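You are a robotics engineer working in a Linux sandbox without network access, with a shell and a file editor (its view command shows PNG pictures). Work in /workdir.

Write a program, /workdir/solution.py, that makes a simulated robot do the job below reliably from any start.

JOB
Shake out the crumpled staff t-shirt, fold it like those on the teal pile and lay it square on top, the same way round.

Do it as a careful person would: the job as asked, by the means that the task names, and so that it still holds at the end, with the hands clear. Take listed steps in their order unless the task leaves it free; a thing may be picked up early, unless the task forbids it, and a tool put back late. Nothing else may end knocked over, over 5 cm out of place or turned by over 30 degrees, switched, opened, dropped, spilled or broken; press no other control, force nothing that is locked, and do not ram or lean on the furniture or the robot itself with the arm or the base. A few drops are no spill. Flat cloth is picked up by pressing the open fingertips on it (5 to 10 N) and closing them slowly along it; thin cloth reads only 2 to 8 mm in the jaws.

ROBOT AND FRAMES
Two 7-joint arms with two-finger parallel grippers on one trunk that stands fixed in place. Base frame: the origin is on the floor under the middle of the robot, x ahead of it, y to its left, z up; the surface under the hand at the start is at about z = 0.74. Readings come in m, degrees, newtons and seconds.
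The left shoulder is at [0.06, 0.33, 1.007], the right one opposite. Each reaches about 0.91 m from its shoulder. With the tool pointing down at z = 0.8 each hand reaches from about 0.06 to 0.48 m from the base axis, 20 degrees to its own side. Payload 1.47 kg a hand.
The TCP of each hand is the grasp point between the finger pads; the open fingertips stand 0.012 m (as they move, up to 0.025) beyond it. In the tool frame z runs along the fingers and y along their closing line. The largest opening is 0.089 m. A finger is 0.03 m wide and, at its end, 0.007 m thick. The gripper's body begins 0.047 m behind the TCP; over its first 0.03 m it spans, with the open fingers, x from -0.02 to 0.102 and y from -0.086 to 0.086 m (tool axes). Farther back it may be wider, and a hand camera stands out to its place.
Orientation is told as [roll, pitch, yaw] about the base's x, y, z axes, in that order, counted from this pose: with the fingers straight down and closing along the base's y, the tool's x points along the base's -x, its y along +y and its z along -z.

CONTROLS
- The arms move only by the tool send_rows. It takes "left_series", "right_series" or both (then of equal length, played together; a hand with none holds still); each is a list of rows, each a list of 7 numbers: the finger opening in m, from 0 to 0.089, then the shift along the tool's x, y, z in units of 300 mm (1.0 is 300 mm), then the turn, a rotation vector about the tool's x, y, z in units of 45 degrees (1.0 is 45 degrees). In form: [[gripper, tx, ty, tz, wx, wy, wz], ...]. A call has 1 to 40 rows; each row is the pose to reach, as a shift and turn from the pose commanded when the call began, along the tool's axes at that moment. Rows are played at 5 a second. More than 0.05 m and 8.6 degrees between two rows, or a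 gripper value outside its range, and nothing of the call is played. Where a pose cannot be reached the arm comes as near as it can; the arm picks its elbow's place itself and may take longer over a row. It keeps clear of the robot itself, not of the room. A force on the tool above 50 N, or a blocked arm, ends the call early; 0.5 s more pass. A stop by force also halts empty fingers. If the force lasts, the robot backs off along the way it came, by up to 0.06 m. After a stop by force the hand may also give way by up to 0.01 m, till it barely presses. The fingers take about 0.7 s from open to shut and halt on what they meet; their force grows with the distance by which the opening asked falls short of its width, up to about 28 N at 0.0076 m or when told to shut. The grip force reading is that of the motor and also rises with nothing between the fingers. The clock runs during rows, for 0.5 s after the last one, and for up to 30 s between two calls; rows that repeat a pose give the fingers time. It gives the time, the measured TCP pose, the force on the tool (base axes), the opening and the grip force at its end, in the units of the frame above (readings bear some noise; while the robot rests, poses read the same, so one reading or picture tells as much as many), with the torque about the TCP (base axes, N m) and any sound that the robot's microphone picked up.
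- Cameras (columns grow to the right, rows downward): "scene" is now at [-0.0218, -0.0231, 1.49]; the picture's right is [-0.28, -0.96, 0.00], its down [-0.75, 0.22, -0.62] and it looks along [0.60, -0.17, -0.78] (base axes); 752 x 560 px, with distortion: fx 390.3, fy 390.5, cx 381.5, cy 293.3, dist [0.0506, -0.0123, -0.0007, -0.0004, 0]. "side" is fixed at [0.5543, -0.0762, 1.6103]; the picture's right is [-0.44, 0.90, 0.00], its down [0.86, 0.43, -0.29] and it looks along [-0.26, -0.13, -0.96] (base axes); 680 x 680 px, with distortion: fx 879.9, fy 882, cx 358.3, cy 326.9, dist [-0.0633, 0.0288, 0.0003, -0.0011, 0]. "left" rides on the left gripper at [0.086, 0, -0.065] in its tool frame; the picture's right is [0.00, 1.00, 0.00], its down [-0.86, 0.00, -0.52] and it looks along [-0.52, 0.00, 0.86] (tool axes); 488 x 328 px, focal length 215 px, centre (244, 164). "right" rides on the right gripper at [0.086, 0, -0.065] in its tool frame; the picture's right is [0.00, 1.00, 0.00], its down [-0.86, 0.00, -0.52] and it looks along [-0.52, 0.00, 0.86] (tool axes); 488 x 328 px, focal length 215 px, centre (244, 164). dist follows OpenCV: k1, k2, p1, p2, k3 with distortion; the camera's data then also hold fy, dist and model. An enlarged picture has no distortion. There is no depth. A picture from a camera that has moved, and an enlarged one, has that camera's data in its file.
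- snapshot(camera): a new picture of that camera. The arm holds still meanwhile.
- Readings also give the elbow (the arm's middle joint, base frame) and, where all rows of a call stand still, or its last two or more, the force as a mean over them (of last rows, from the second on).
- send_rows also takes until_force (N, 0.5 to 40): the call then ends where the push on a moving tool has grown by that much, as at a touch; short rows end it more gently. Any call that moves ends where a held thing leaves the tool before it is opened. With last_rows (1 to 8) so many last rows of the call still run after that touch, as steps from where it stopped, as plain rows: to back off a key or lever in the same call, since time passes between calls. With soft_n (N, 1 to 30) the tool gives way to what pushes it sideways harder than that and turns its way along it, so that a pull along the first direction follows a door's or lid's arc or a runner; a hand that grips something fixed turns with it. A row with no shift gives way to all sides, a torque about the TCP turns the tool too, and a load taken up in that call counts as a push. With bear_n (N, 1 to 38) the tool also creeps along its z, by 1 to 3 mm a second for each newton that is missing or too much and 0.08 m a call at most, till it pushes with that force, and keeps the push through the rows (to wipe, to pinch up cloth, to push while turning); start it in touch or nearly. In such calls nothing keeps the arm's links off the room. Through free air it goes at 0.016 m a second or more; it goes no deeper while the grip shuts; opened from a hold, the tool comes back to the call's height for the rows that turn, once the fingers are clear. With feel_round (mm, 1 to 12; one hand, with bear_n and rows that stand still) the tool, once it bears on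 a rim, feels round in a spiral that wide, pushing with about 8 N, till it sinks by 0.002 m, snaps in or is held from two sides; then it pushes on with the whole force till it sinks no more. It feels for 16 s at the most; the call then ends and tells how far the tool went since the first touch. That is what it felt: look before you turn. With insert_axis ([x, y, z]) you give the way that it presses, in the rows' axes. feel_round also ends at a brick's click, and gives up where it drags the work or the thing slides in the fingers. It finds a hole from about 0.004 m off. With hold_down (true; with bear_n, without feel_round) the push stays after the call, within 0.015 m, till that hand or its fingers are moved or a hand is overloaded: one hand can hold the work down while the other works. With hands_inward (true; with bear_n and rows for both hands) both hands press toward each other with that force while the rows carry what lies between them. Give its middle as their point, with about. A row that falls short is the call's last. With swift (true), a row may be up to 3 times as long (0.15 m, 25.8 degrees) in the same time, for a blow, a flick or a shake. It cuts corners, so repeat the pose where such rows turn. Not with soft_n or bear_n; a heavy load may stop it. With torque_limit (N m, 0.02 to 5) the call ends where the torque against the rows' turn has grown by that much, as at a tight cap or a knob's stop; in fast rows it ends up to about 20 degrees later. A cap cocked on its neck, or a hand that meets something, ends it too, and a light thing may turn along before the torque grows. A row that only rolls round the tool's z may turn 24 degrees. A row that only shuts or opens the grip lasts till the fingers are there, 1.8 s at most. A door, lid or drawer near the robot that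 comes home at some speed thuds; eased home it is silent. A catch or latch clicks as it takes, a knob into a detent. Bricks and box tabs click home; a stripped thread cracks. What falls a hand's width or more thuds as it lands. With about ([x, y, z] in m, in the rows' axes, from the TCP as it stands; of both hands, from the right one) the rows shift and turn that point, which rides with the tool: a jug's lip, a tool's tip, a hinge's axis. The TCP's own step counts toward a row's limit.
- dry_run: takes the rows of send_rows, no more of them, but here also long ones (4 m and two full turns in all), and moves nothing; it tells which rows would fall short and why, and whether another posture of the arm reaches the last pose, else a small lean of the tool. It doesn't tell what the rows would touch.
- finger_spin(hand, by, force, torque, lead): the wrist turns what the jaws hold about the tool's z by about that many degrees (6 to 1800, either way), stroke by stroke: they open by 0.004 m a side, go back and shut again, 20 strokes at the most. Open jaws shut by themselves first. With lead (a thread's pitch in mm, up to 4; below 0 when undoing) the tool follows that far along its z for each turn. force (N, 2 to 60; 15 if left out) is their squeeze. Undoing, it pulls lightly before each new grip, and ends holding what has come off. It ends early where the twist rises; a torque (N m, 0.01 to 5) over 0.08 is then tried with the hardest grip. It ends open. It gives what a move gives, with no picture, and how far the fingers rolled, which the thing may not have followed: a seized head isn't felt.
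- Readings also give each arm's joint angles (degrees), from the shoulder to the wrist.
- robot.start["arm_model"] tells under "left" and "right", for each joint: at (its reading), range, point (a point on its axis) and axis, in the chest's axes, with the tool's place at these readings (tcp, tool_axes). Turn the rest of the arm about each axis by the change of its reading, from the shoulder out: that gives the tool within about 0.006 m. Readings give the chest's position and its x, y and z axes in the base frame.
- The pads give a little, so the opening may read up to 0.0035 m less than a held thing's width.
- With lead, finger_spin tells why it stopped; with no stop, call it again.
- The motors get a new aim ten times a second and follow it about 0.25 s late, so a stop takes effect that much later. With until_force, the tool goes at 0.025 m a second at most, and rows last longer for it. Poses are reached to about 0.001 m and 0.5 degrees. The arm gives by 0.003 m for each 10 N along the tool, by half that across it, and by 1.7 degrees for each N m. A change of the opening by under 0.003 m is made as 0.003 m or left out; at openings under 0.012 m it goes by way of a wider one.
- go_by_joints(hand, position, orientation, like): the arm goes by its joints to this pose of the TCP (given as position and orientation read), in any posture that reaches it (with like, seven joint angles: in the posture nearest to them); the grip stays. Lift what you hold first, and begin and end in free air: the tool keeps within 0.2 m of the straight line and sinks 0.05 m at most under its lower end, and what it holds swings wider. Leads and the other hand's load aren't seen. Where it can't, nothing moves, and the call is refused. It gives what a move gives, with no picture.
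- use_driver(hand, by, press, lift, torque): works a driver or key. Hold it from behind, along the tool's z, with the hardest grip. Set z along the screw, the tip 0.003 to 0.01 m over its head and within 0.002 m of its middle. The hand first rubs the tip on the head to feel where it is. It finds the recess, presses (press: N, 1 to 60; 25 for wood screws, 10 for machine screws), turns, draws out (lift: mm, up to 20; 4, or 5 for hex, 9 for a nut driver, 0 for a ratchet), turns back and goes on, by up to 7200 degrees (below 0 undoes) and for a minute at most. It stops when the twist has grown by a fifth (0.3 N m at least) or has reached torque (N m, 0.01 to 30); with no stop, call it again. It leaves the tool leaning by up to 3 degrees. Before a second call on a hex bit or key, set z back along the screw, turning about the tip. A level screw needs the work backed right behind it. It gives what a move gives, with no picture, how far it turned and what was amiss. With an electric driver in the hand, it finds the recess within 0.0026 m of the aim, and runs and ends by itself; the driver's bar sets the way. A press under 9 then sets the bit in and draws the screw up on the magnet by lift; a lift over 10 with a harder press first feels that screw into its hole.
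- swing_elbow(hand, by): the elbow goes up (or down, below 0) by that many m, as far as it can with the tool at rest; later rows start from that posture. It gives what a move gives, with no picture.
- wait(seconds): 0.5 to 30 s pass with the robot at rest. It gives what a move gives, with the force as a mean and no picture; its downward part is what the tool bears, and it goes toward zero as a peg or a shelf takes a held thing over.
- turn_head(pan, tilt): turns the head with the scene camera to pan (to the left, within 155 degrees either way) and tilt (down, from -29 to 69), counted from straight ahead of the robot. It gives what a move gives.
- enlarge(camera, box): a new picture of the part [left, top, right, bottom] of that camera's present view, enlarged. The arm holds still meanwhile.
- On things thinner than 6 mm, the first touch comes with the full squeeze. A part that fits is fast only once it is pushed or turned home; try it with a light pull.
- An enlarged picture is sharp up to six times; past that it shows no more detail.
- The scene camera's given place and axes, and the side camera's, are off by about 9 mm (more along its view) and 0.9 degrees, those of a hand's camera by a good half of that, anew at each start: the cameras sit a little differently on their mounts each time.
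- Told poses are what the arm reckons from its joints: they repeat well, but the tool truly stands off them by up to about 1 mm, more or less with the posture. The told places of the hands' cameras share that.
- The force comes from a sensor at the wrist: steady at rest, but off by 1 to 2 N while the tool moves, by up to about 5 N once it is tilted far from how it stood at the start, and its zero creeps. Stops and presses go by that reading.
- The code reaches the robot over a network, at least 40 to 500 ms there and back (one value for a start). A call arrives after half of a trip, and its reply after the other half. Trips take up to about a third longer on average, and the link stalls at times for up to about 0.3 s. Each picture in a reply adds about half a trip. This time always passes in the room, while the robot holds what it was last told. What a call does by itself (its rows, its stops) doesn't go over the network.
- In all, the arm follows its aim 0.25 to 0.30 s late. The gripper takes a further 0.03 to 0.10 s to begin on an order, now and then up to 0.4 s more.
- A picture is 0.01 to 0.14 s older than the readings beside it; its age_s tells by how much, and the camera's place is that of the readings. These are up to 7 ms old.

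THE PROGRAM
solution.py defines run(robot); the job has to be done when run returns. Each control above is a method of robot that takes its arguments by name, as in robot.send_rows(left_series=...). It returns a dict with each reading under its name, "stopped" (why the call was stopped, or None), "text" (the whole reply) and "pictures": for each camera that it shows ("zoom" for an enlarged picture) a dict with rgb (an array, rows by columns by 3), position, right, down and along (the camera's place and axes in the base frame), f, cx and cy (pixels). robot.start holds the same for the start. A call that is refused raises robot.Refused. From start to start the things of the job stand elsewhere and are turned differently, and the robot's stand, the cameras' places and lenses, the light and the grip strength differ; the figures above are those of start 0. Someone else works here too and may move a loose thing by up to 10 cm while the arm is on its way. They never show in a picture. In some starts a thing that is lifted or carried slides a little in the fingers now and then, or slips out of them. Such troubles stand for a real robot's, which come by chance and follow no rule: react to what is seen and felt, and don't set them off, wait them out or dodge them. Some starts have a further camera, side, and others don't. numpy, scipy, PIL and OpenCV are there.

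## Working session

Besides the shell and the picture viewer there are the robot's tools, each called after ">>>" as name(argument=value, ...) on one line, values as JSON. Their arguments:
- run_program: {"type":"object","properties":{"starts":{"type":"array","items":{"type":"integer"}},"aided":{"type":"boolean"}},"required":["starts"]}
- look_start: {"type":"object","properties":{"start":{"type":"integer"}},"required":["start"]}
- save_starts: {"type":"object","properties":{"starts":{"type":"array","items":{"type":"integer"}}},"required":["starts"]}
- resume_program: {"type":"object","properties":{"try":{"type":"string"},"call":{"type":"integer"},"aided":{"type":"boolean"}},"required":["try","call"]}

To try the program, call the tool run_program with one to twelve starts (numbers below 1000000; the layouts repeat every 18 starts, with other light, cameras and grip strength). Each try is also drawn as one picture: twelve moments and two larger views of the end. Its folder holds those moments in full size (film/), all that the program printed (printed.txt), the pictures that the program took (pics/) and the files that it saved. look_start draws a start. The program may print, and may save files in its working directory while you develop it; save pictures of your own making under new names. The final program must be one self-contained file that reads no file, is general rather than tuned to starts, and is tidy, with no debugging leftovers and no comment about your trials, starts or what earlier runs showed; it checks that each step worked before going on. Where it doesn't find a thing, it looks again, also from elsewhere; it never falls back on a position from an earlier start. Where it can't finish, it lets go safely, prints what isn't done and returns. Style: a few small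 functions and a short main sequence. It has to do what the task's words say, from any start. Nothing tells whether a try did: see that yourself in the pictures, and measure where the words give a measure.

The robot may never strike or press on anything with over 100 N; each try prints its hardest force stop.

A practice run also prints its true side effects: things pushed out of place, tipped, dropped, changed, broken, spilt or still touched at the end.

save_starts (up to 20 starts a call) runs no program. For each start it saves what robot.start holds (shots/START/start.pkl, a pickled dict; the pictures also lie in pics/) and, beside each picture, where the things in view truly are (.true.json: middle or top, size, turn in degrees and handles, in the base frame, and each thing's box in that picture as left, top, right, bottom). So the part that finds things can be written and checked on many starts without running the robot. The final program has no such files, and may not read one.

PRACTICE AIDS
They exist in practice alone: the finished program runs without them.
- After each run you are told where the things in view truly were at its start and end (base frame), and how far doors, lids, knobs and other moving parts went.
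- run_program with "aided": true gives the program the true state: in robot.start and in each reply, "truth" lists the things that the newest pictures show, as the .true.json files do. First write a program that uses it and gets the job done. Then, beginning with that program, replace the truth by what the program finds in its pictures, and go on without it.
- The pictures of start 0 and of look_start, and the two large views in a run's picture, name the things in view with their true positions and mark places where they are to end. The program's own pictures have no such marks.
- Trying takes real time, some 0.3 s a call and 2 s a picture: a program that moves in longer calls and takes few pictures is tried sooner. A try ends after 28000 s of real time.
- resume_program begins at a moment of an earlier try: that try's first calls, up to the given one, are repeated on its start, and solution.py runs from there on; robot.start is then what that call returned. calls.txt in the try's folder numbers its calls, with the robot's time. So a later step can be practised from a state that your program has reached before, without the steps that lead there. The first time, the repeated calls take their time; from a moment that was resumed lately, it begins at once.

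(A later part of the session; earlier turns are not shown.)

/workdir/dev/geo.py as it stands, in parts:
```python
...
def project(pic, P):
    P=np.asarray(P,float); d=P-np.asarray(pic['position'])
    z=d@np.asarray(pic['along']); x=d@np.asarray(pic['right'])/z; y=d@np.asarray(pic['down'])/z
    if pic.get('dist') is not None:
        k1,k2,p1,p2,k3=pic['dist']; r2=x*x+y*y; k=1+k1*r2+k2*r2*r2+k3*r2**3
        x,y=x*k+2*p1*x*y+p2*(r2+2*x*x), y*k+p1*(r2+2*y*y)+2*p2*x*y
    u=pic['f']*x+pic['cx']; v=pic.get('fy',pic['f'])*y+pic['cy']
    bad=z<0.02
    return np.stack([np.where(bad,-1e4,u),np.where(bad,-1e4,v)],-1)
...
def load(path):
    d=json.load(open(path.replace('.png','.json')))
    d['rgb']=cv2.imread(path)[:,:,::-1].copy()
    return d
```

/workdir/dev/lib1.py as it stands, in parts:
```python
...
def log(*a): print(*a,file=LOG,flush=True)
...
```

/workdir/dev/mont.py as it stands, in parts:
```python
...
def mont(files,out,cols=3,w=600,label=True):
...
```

View /workdir/dev/m.png

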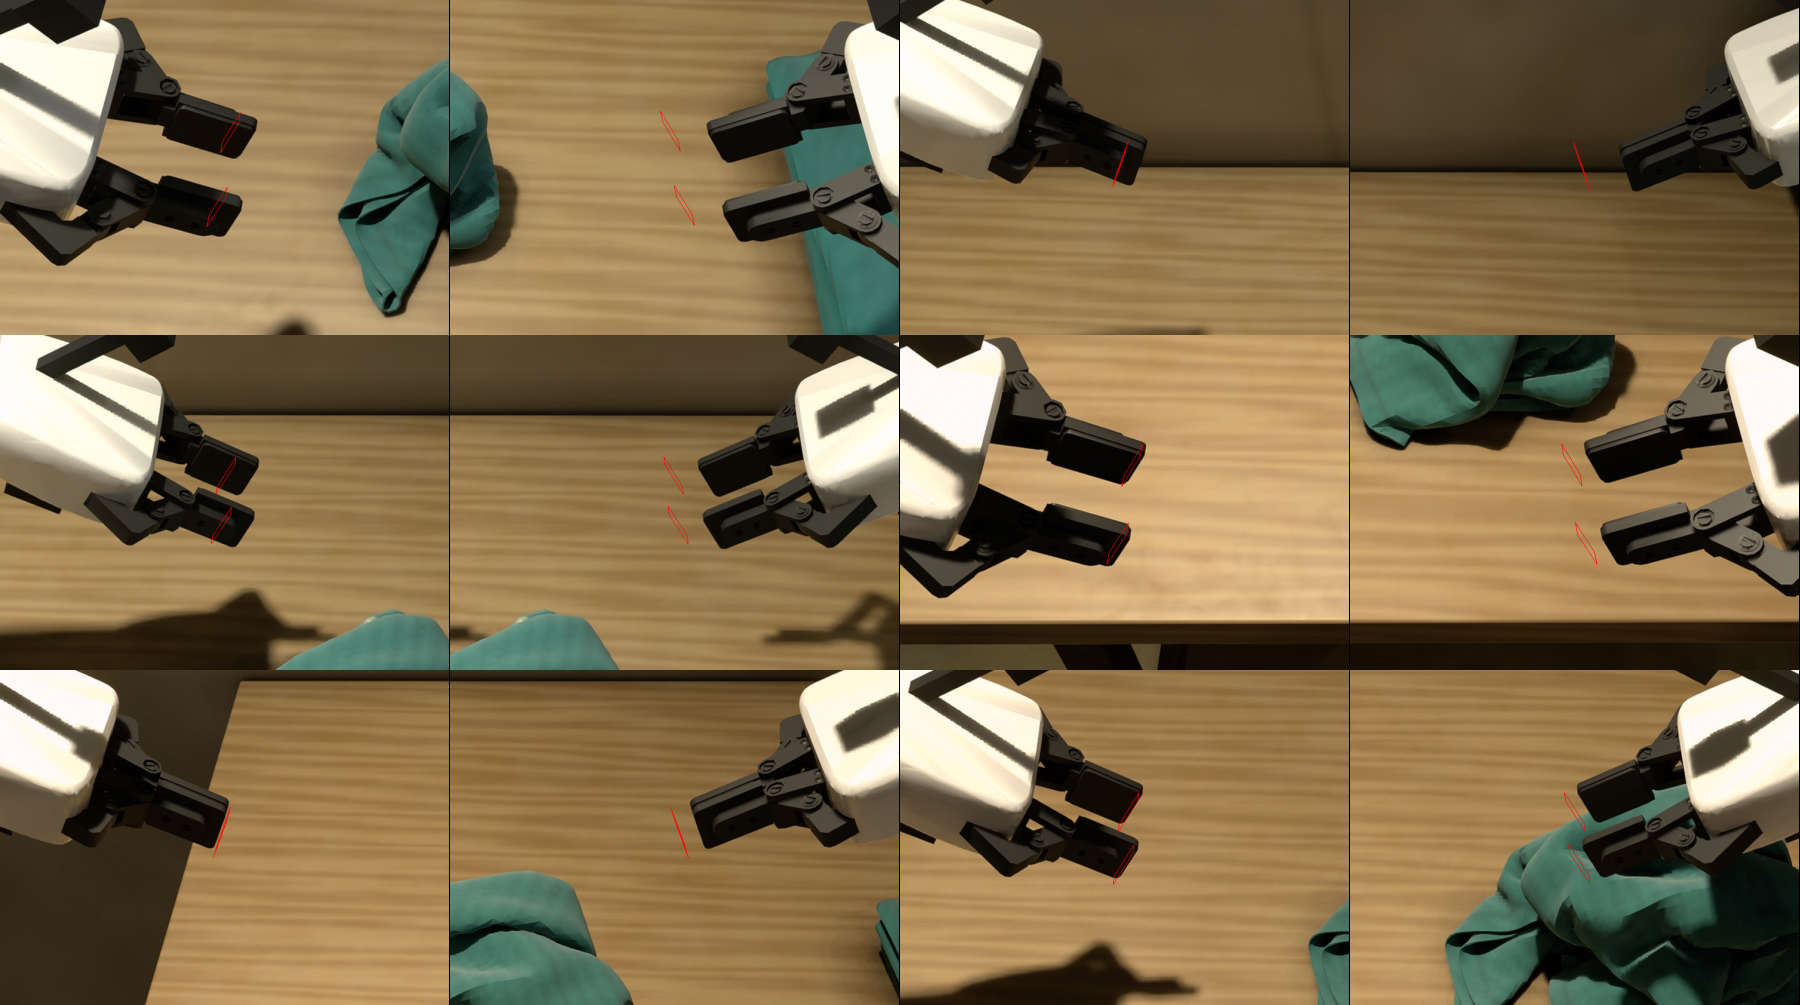

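View /workdir/dev/m2.png

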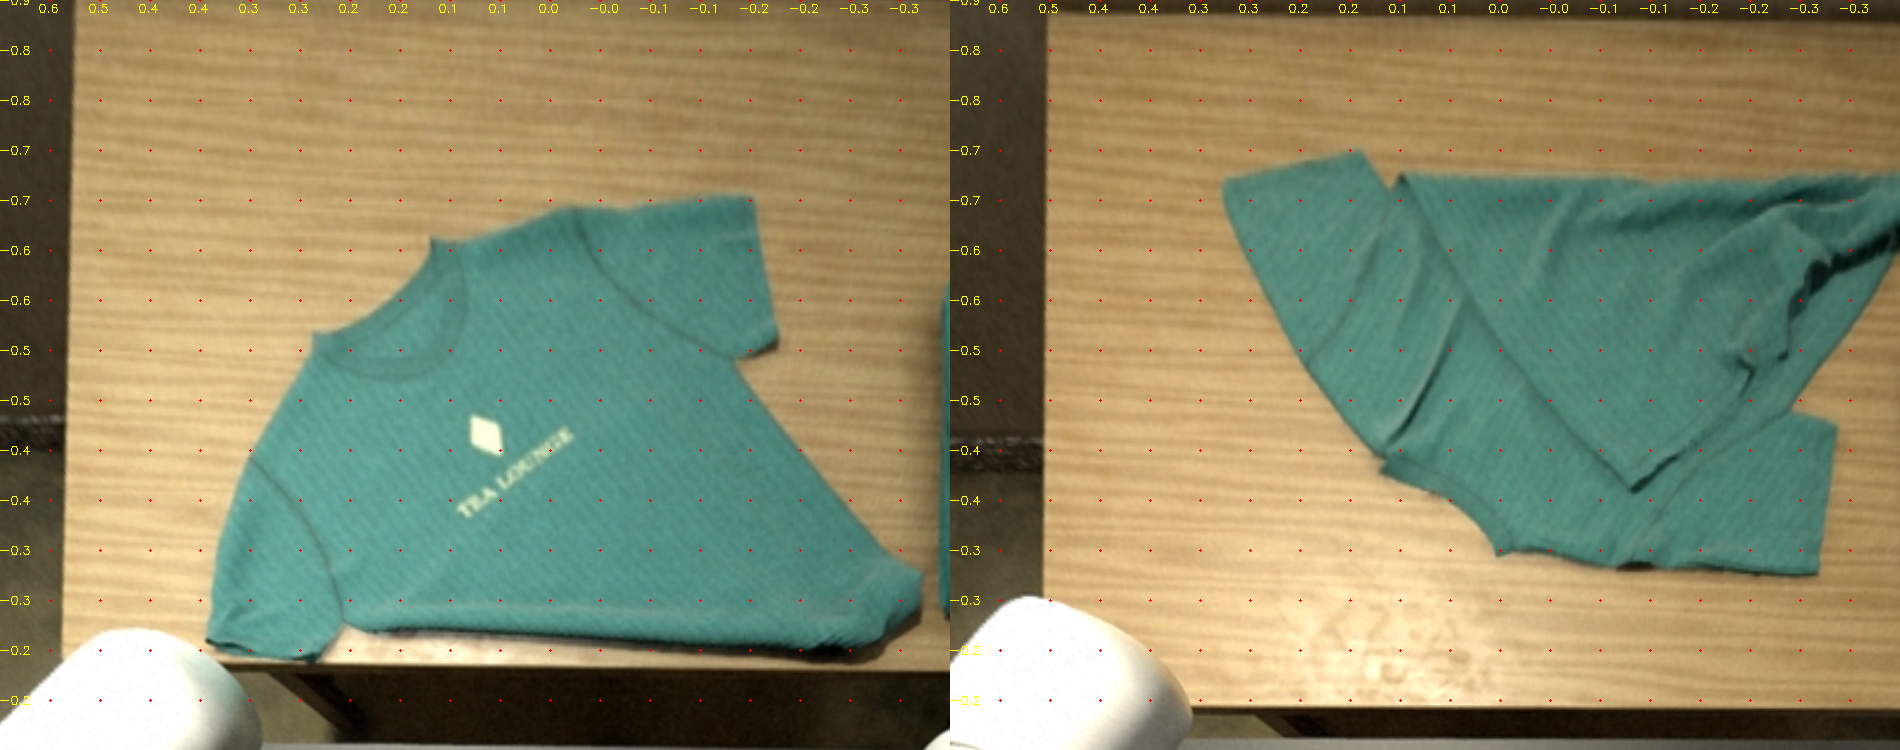

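```bash
cd /workdir
cat > dev/see.py <<'E'

# ---------------------------------------------------------------- seeing
CELL = 0.002
MAP_X, MAP_Y = np.meshgrid(np.arange(0.1, 1.15, CELL), np.arange(-0.95, 0.95, CELL), indexing="ij")
HALF_OUTLINE = np.array([(0, 0.017), (0.04, 0.013), (0.076, 0.0), (0.096, 0.023), (0.203, 0.061),
                         (0.351, 0.167), (0.277, 0.302), (0.234, 0.284), (0.233, 0.66)])


def project(pic, points):
    d = np.asarray(points) - pic["position"]
    depth = np.maximum(d @ pic["along"], 1e-3)
    x, y = d @ pic["right"] / depth, d @ pic["down"] / depth
    if pic.get("dist") is not None:
        k1, k2, p1, p2, k3 = pic["dist"]
        r2 = np.minimum(x * x + y * y, 3)
        k = 1 + r2 * (k1 + r2 * (k2 + r2 * k3))
        x, y = x * k + 2 * p1 * x * y + p2 * (r2 + 2 * x * x), y * k + 2 * p2 * x * y + p1 * (r2 + 2 * y * y)
    return np.stack([pic["f"] * x + pic["cx"], pic.get("fy", pic["f"]) * y + pic["cy"]], -1)


def corrected(pic, error):
    axes = np.stack([pic["right"], pic["down"], pic["along"]], 1)
    right, down, along = (axes @ Rot.from_rotvec(error[3:]).as_matrix()).T
    return dict(pic, position=pic["position"] + axes @ error[:3], right=right, down=down, along=along)


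def top_view(pic, z):
    uv = project(pic, np.stack([MAP_X, MAP_Y, np.full_like(MAP_X, z)], -1)).astype(np.float32)
    return cv2.remap(np.ascontiguousarray(pic["rgb"]), uv, None, cv2.INTER_LINEAR).astype(np.float32)


def tint(rgb):
    rgb = cv2.GaussianBlur(rgb.astype(np.float32), (0, 0), 0.8)
    return (rgb[..., 1] - rgb[..., 0]) / (rgb[..., 1] + rgb[..., 0] + 20)


def places(mask):
    return np.stack([MAP_X[mask], MAP_Y[mask]], 1)


def sample(image, points):
    points = np.asarray(points)
    index = [(points[..., 0] - MAP_X[0, 0]) / CELL, (points[..., 1] - MAP_Y[0, 0]) / CELL]
    return ndimage.map_coordinates(image.astype(np.float32), np.reshape(index, (2, -1)), order=1, mode="nearest").reshape(points.shape[:-1])


def signed_distance(mask):
    return (ndimage.distance_transform_edt(~mask) - ndimage.distance_transform_edt(mask) + mask - 0.5) * CELL


def blobs(mask, least):
    labels, n = ndimage.label(ndimage.binary_opening(mask, iterations=1))
    sizes = np.bincount(labels.ravel())[1:] * CELL ** 2
    return [ndimage.binary_fill_holes(labels == i + 1) for i in np.argsort(-sizes) if sizes[i] > least]


def unit(degrees):
    return np.stack([np.cos(np.radians(degrees)), np.sin(np.radians(degrees))], -1)


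def heading(v):
    return np.degrees(np.arctan2(v[1], v[0]))


def on_table(frame, uv):
    """frame = (x, y, heading of v); u points 90 degrees to the left of v."""
    uv = np.asarray(uv, float)
    return frame[:2] + uv[..., :1] * unit(frame[2] + 90) + uv[..., 1:] * unit(frame[2])


def outline_points(width):
    half = HALF_OUTLINE[:6]
    u = np.arange(-width, width + 1e-6, 0.005)
    return np.stack([u, np.interp(abs(u), *half.T)], 1)


def fit_shoulders(mask, width):
    """Frame of the collar whose shoulder line, out to +-width, best follows the outline; and its misfit."""
    dist = signed_distance(mask).astype(np.float32)
    line = outline_points(width)
    probes = np.vstack([line, line + (0, 0.03), line - (0, 0.03)])
    wanted = np.repeat([0, -0.025, 0.025], len(line))
    weight = np.r_[np.where(abs(line[:, 0]) < 0.11, 2.0, 1.0), np.full(2 * len(line), 0.3)]
    edge = places(mask & ~ndimage.binary_erosion(mask))[::3] 
    tries = np.array([(*p, a) for p in edge for a in range(0, 360, 4)], float)
    tries[:, :2] -= 0.017 * unit(tries[:, 2])
    pts = tries[:, None, :2] + line[::4, :1] * unit(tries[:, None, 2] + 90) + line[::4, 1:] * unit(tries[:, None, 2])
    rough = np.minimum(abs(sample(dist, pts)), 0.02).mean(1) + (sample(dist, tries[:, :2] + 0.08 * unit(tries[:, 2])) > 0)
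    fits = []
    for start in tries[np.argsort(rough)[:40]]:
        def miss(f):
            return weight * (np.clip(sample(dist, on_table(f, probes)), -0.025, 0.025) - wanted)
        fit = optimize.least_squares(miss, start, x_scale=[0.01, 0.01, 3], diff_step=None, loss="soft_l1", f_scale=0.004, max_nfev=15,
                                     jac=lambda f: np.stack([(miss(f + e) - miss(f - e)) / (2 * e.sum()) for e in np.diag([0.001, 0.001, 0.3])], 1))
        fits.append((abs(fit.fun).sum() / weight.sum(), fit.x))
    misfit, frame = min(fits, key=lambda f: f[0])
    return frame, misfit


def finger_offset(pic, tcp, axes, opening):
    """Where the fingertips are seen in an enlarged picture, less where they should be, in pixels; and how clearly."""
    tip = 0.012 - 0.042 + np.sqrt(0.055 ** 2 - (opening / 2 - 0.009) ** 2) + FT
    grey = np.log(cv2.GaussianBlur(pic["rgb"].astype(np.float32).mean(2), (0, 0), 1) + 25)
    shapes = []
    for length in (0.02, 0.035):
        shape = np.zeros(grey.shape, np.uint8)
        for side in (1, -1):
            box = [(x, side * (opening / 2 + y), tip - z) for x in (-FW, FW) for y in (0, 0.007) for z in (0, length)]
            cv2.fillConvexPoly(shape, cv2.convexHull(np.round(project(pic, tcp + box @ axes.T)).astype(np.int32)), 1)
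        shapes.append(shape)
    disc = cv2.getStructuringElement(cv2.MORPH_ELLIPSE, (11, 11))
    outside = (cv2.dilate(shapes[0], disc) > shapes[1]).astype(np.float32)
    inside = (shapes[0] > cv2.erode(shapes[1], disc)).astype(np.float32)
    x, y, w, h = cv2.boundingRect((outside + inside).astype(np.uint8))
    kernel = (outside / outside.sum() - inside / inside.sum())[y:y + h, x:x + w]
    _, contrast, _, at = cv2.minMaxLoc(cv2.matchTemplate(grey, kernel, cv2.TM_CCORR))
    return np.subtract(at, (x, y)), contrast


def camera_error(sightings):
    """Shift and turn of the head camera on its mount, from (picture, point, pixel) triples."""
    def miss(error):
        off = [(project(corrected(pic, error), point) - pixel) / pic["f"] / 0.0015 for pic, point, pixel in sightings]
        return np.r_[np.ravel(off), error / [0.009, 0.009, 0.015, 0.016, 0.016, 0.016]]
    fit = optimize.least_squares(miss, np.zeros(6), loss="soft_l1", x_scale=0.01)
    return fit.x, abs(fit.fun[:-6]).max()
FT=0.0; FW=0.015
E
cat > dev/t1.py <<'E'
import sys,glob,time; sys.path.insert(0,'dev')
from geo import load; from mont import mont
import numpy as np, cv2, pickle
from scipy import ndimage, optimize
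from scipy.spatial.transform import Rotation as Rot
exec(open('dev/see.py').read())
def ld(f):
    d=load(f); return {k:(np.array(v) if isinstance(v,list) else v) for k,v in d.items()}
ERR={}
for FT,FW in ((0,0.015),(-0.002,0.015),(-0.004,0.015),(-0.004,0.013),(-0.002,0.013)):
  for s in (5,12,6,3):
    S=[];C=[]
    for f in sorted(glob.glob(f'runs/005_start{s}/cal*.pkl')):
        z,p,R,o=pickle.load(open(f,'rb')); off,c=finger_offset(z,p,R,o); C.append(round(c,2)); P=p+0.02*R[:,2]
        if c>0.5: S.append((z,P,project(z,P)+off))
    e,m=camera_error(S); ERR[s]=e
    print(FT,FW,s,C,np.round(e[:3]*1000,1),np.round(np.degrees(e[3:]),2),round(m,2))
ims=[]
for s in (5,4,1,11,3,2,13,9,12,6,16,8):
    f=sorted(glob.glob(f'runs/005_start{s}/pics/*_scene.png'))[-5]; pic=corrected(ld(f),ERR.get(s,np.zeros(6)))
    v=top_view(pic,0.744); B=blobs(tint(v)>0.06,0.01); t=time.time()
    fr,mis=fit_shoulders(B[0],0.3); l=[l for l in open(f'runs/005_start{s}/log.txt') if 'diag laid' in l][0]
    print(s,fr.round(3),round(mis*1000,1),round(time.time()-t,1),on_table(fr,[(0,0.017),(0.351,0.167),(-0.351,0.167)]).round(3).tolist(),l[52:-10] if s in ERR else '')
    im=v[:,:,::-1].astype(np.uint8).copy(); O=on_table(fr,np.vstack([HALF_OUTLINE[::-1]*[-1,1],HALF_OUTLINE]))
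    cv2.polylines(im,[((O-[0.1,-0.95])/CELL)[:,::-1].round().astype(np.int32)],True,(0,0,255),1); ims.append(im[::-1,::-1][75:,100:750].copy())
mont(ims,'dev/m.png',4,450)
E
python3 dev/t1.py
```

```text
0 0.015 5 [0.63, 0.51, 0.64, 0.43, 0.84, 0.7] [-8.2  2.4 24.6] [ 0.68 -0.59 -0.42] 0.69
0 0.015 12 [0.7, 0.66, 0.79, 0.84, 0.8, 0.64] [-6.8  0.9 16. ] [0.02 0.08 0.13] 0.52
0 0.015 6 [0.41, 0.59, 0.89, 1.16, 0.97, 0.84] [-0.9  2.6  5.5] [ 0.04  0.66 -0.74] 0.38
0 0.015 3 [0.94, 0.75, 0.8, 0.7, 0.96, 0.9] [ 0.8 -0.9 -5. ] [ 0.8  -0.25 -0.56] 0.27
-0.002 0.015 5 [0.61, 0.51, 0.64, 0.45, 0.85, 0.7] [-9.1 -1.  18.1] [ 0.41 -0.53 -0.45] 0.24
-0.002 0.015 12 [0.7, 0.64, 0.81, 0.84, 0.79, 0.64] [-7.1 -3.9  8.9] [-0.36  0.1   0.12] 0.73
-0.002 0.015 6 [0.42, 0.58, 0.89, 1.17, 0.99, 0.82] [ -8.8 -11.3  -1.5] [-0.91  1.11 -0.63] 3.43
-0.002 0.015 3 [0.93, 0.74, 0.81, 0.72, 0.96, 0.9] [  1.6  -5.7 -12.6] [ 0.42 -0.3  -0.59] 0.58
-0.004 0.015 5 [0.65, 0.52, 0.64, 0.44, 0.85, 0.71] [-10.   -4.9  11.3] [ 0.1  -0.47 -0.47] 1.24
-0.004 0.015 12 [0.7, 0.63, 0.8, 0.84, 0.79, 0.64] [-7.1 -8.5  1.5] [-0.72  0.09  0.12] 1.66
-0.004 0.015 6 [0.41, 0.59, 0.89, 1.17, 0.97, 0.81] [-1.3 -3.8 -8.4] [-0.5   0.7  -0.79] 1.56
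-0.004 0.015 3 [0.92, 0.71, 0.79, 0.69, 0.93, 0.9] [  1.1  -9.7 -20.4] [ 0.1  -0.26 -0.58] 1.59
-0.004 0.013 5 [0.72, 0.56, 0.65, 0.54, 0.73, 0.73] [-7.8 -3.8 13.5] [ 0.29 -0.64 -0.42] 0.84
-0.004 0.013 12 [0.71, 0.65, 0.83, 0.87, 0.68, 0.61] [-8.2 -6.5  3.5] [-0.44  0.16  0.1 ] 0.8
-0.004 0.013 6 [0.36, 0.61, 0.76, 1.1, 0.85, 0.78] [ -6.6 -10.7  -6.8] [-0.83  0.98 -0.73] 2.17
-0.004 0.013 3 [0.82, 0.61, 0.86, 0.79, 0.85, 0.83] [  1.2  -8.3 -19. ] [ 0.29 -0.27 -0.6 ] 1.31
-0.002 0.013 5 [0.7, 0.57, 0.67, 0.53, 0.74, 0.73] [-7.1 -0.4 20.3] [ 0.56 -0.69 -0.43] 0.94
-0.002 0.013 12 [0.71, 0.66, 0.85, 0.85, 0.68, 0.63] [-8.2 -2.  10.7] [-0.09  0.16  0.1 ] 0.7
-0.002 0.013 6 [0.38, 0.61, 0.74, 1.1, 0.85, 0.79] [-6.7 -8.7  0.6] [-0.63  1.01 -0.7 ] 1.45
-0.002 0.013 3 [0.82, 0.64, 0.85, 0.8, 0.86, 0.82] [  0.8  -3.8 -11.4] [ 0.63 -0.25 -0.61] 0.28
5 [  0.569   0.356 222.883] 3.3 0.6 [[0.556, 0.344], [0.685, -0.015], [0.207, 0.5]] 6, 0.742], [0.682, -0.008, 0.75], [0.226, 0.49, 0.749]] [0.563, 0.345, 0.742] 0
4 [  0.407   0.41  314.091] 2.4 0.5 [[0.419, 0.398], [0.775, 0.534], [0.271, 0.046]] 
1 [  0.554   0.354 221.373] 4.3 0.6 [[0.541, 0.343], [0.66, -0.02], [0.196, 0.507]] 
11 [3.85000e-01 1.12000e-01 3.28162e+02] 2.1 0.5 [[0.399, 0.103], [0.712, 0.322], [0.341, -0.274]] 
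3 [  0.633   0.237 218.441] 3.2 0.5 [[0.62, 0.226], [0.721, -0.142], [0.284, 0.408]] 73, 0.742], [0.723, -0.124, 0.749], [0.286, 0.372, 0.741]] [0.617, 0.223, 0.742] 
2 [5.92000e-01 8.70000e-02 2.04258e+02] 3.1 0.5 [[0.577, 0.08], [0.584, -0.302], [0.296, 0.338]] 
13 [  0.463   0.339 316.44 ] 2.7 0.6 [[0.475, 0.327], [0.826, 0.478], [0.342, -0.031]] 
9 [6.4200e-01 2.0100e-01 2.2068e+02] 2.3 0.6 [[0.63, 0.19], [0.745, -0.174], [0.287, 0.358]] 
12 [4.55000e-01 1.47000e-01 3.27907e+02] 3.8 0.5 [[0.47, 0.138], [0.783, 0.356], [0.41, -0.239]] , 0.76], [0.439, -0.213, 0.741], [0.751, 0.352, 0.745]] [0.457, 0.137, 0.742] 
6 [  0.402   0.577 312.555] 1.7 0.5 [[0.414, 0.565], [0.774, 0.692], [0.256, 0.217]] 6, 0.755], [0.253, 0.224, 0.741], [0.685, 0.685, 0.758]] [0.407, 0.562, 0.742] 0
16 [  0.415   0.494 313.446] 1.9 0.5 [[0.427, 0.481], [0.785, 0.614], [0.275, 0.131]] 
8 [  0.731   0.232 220.171] 2.7 0.5 [[0.718, 0.221], [0.83, -0.144], [0.377, 0.392]] 
```

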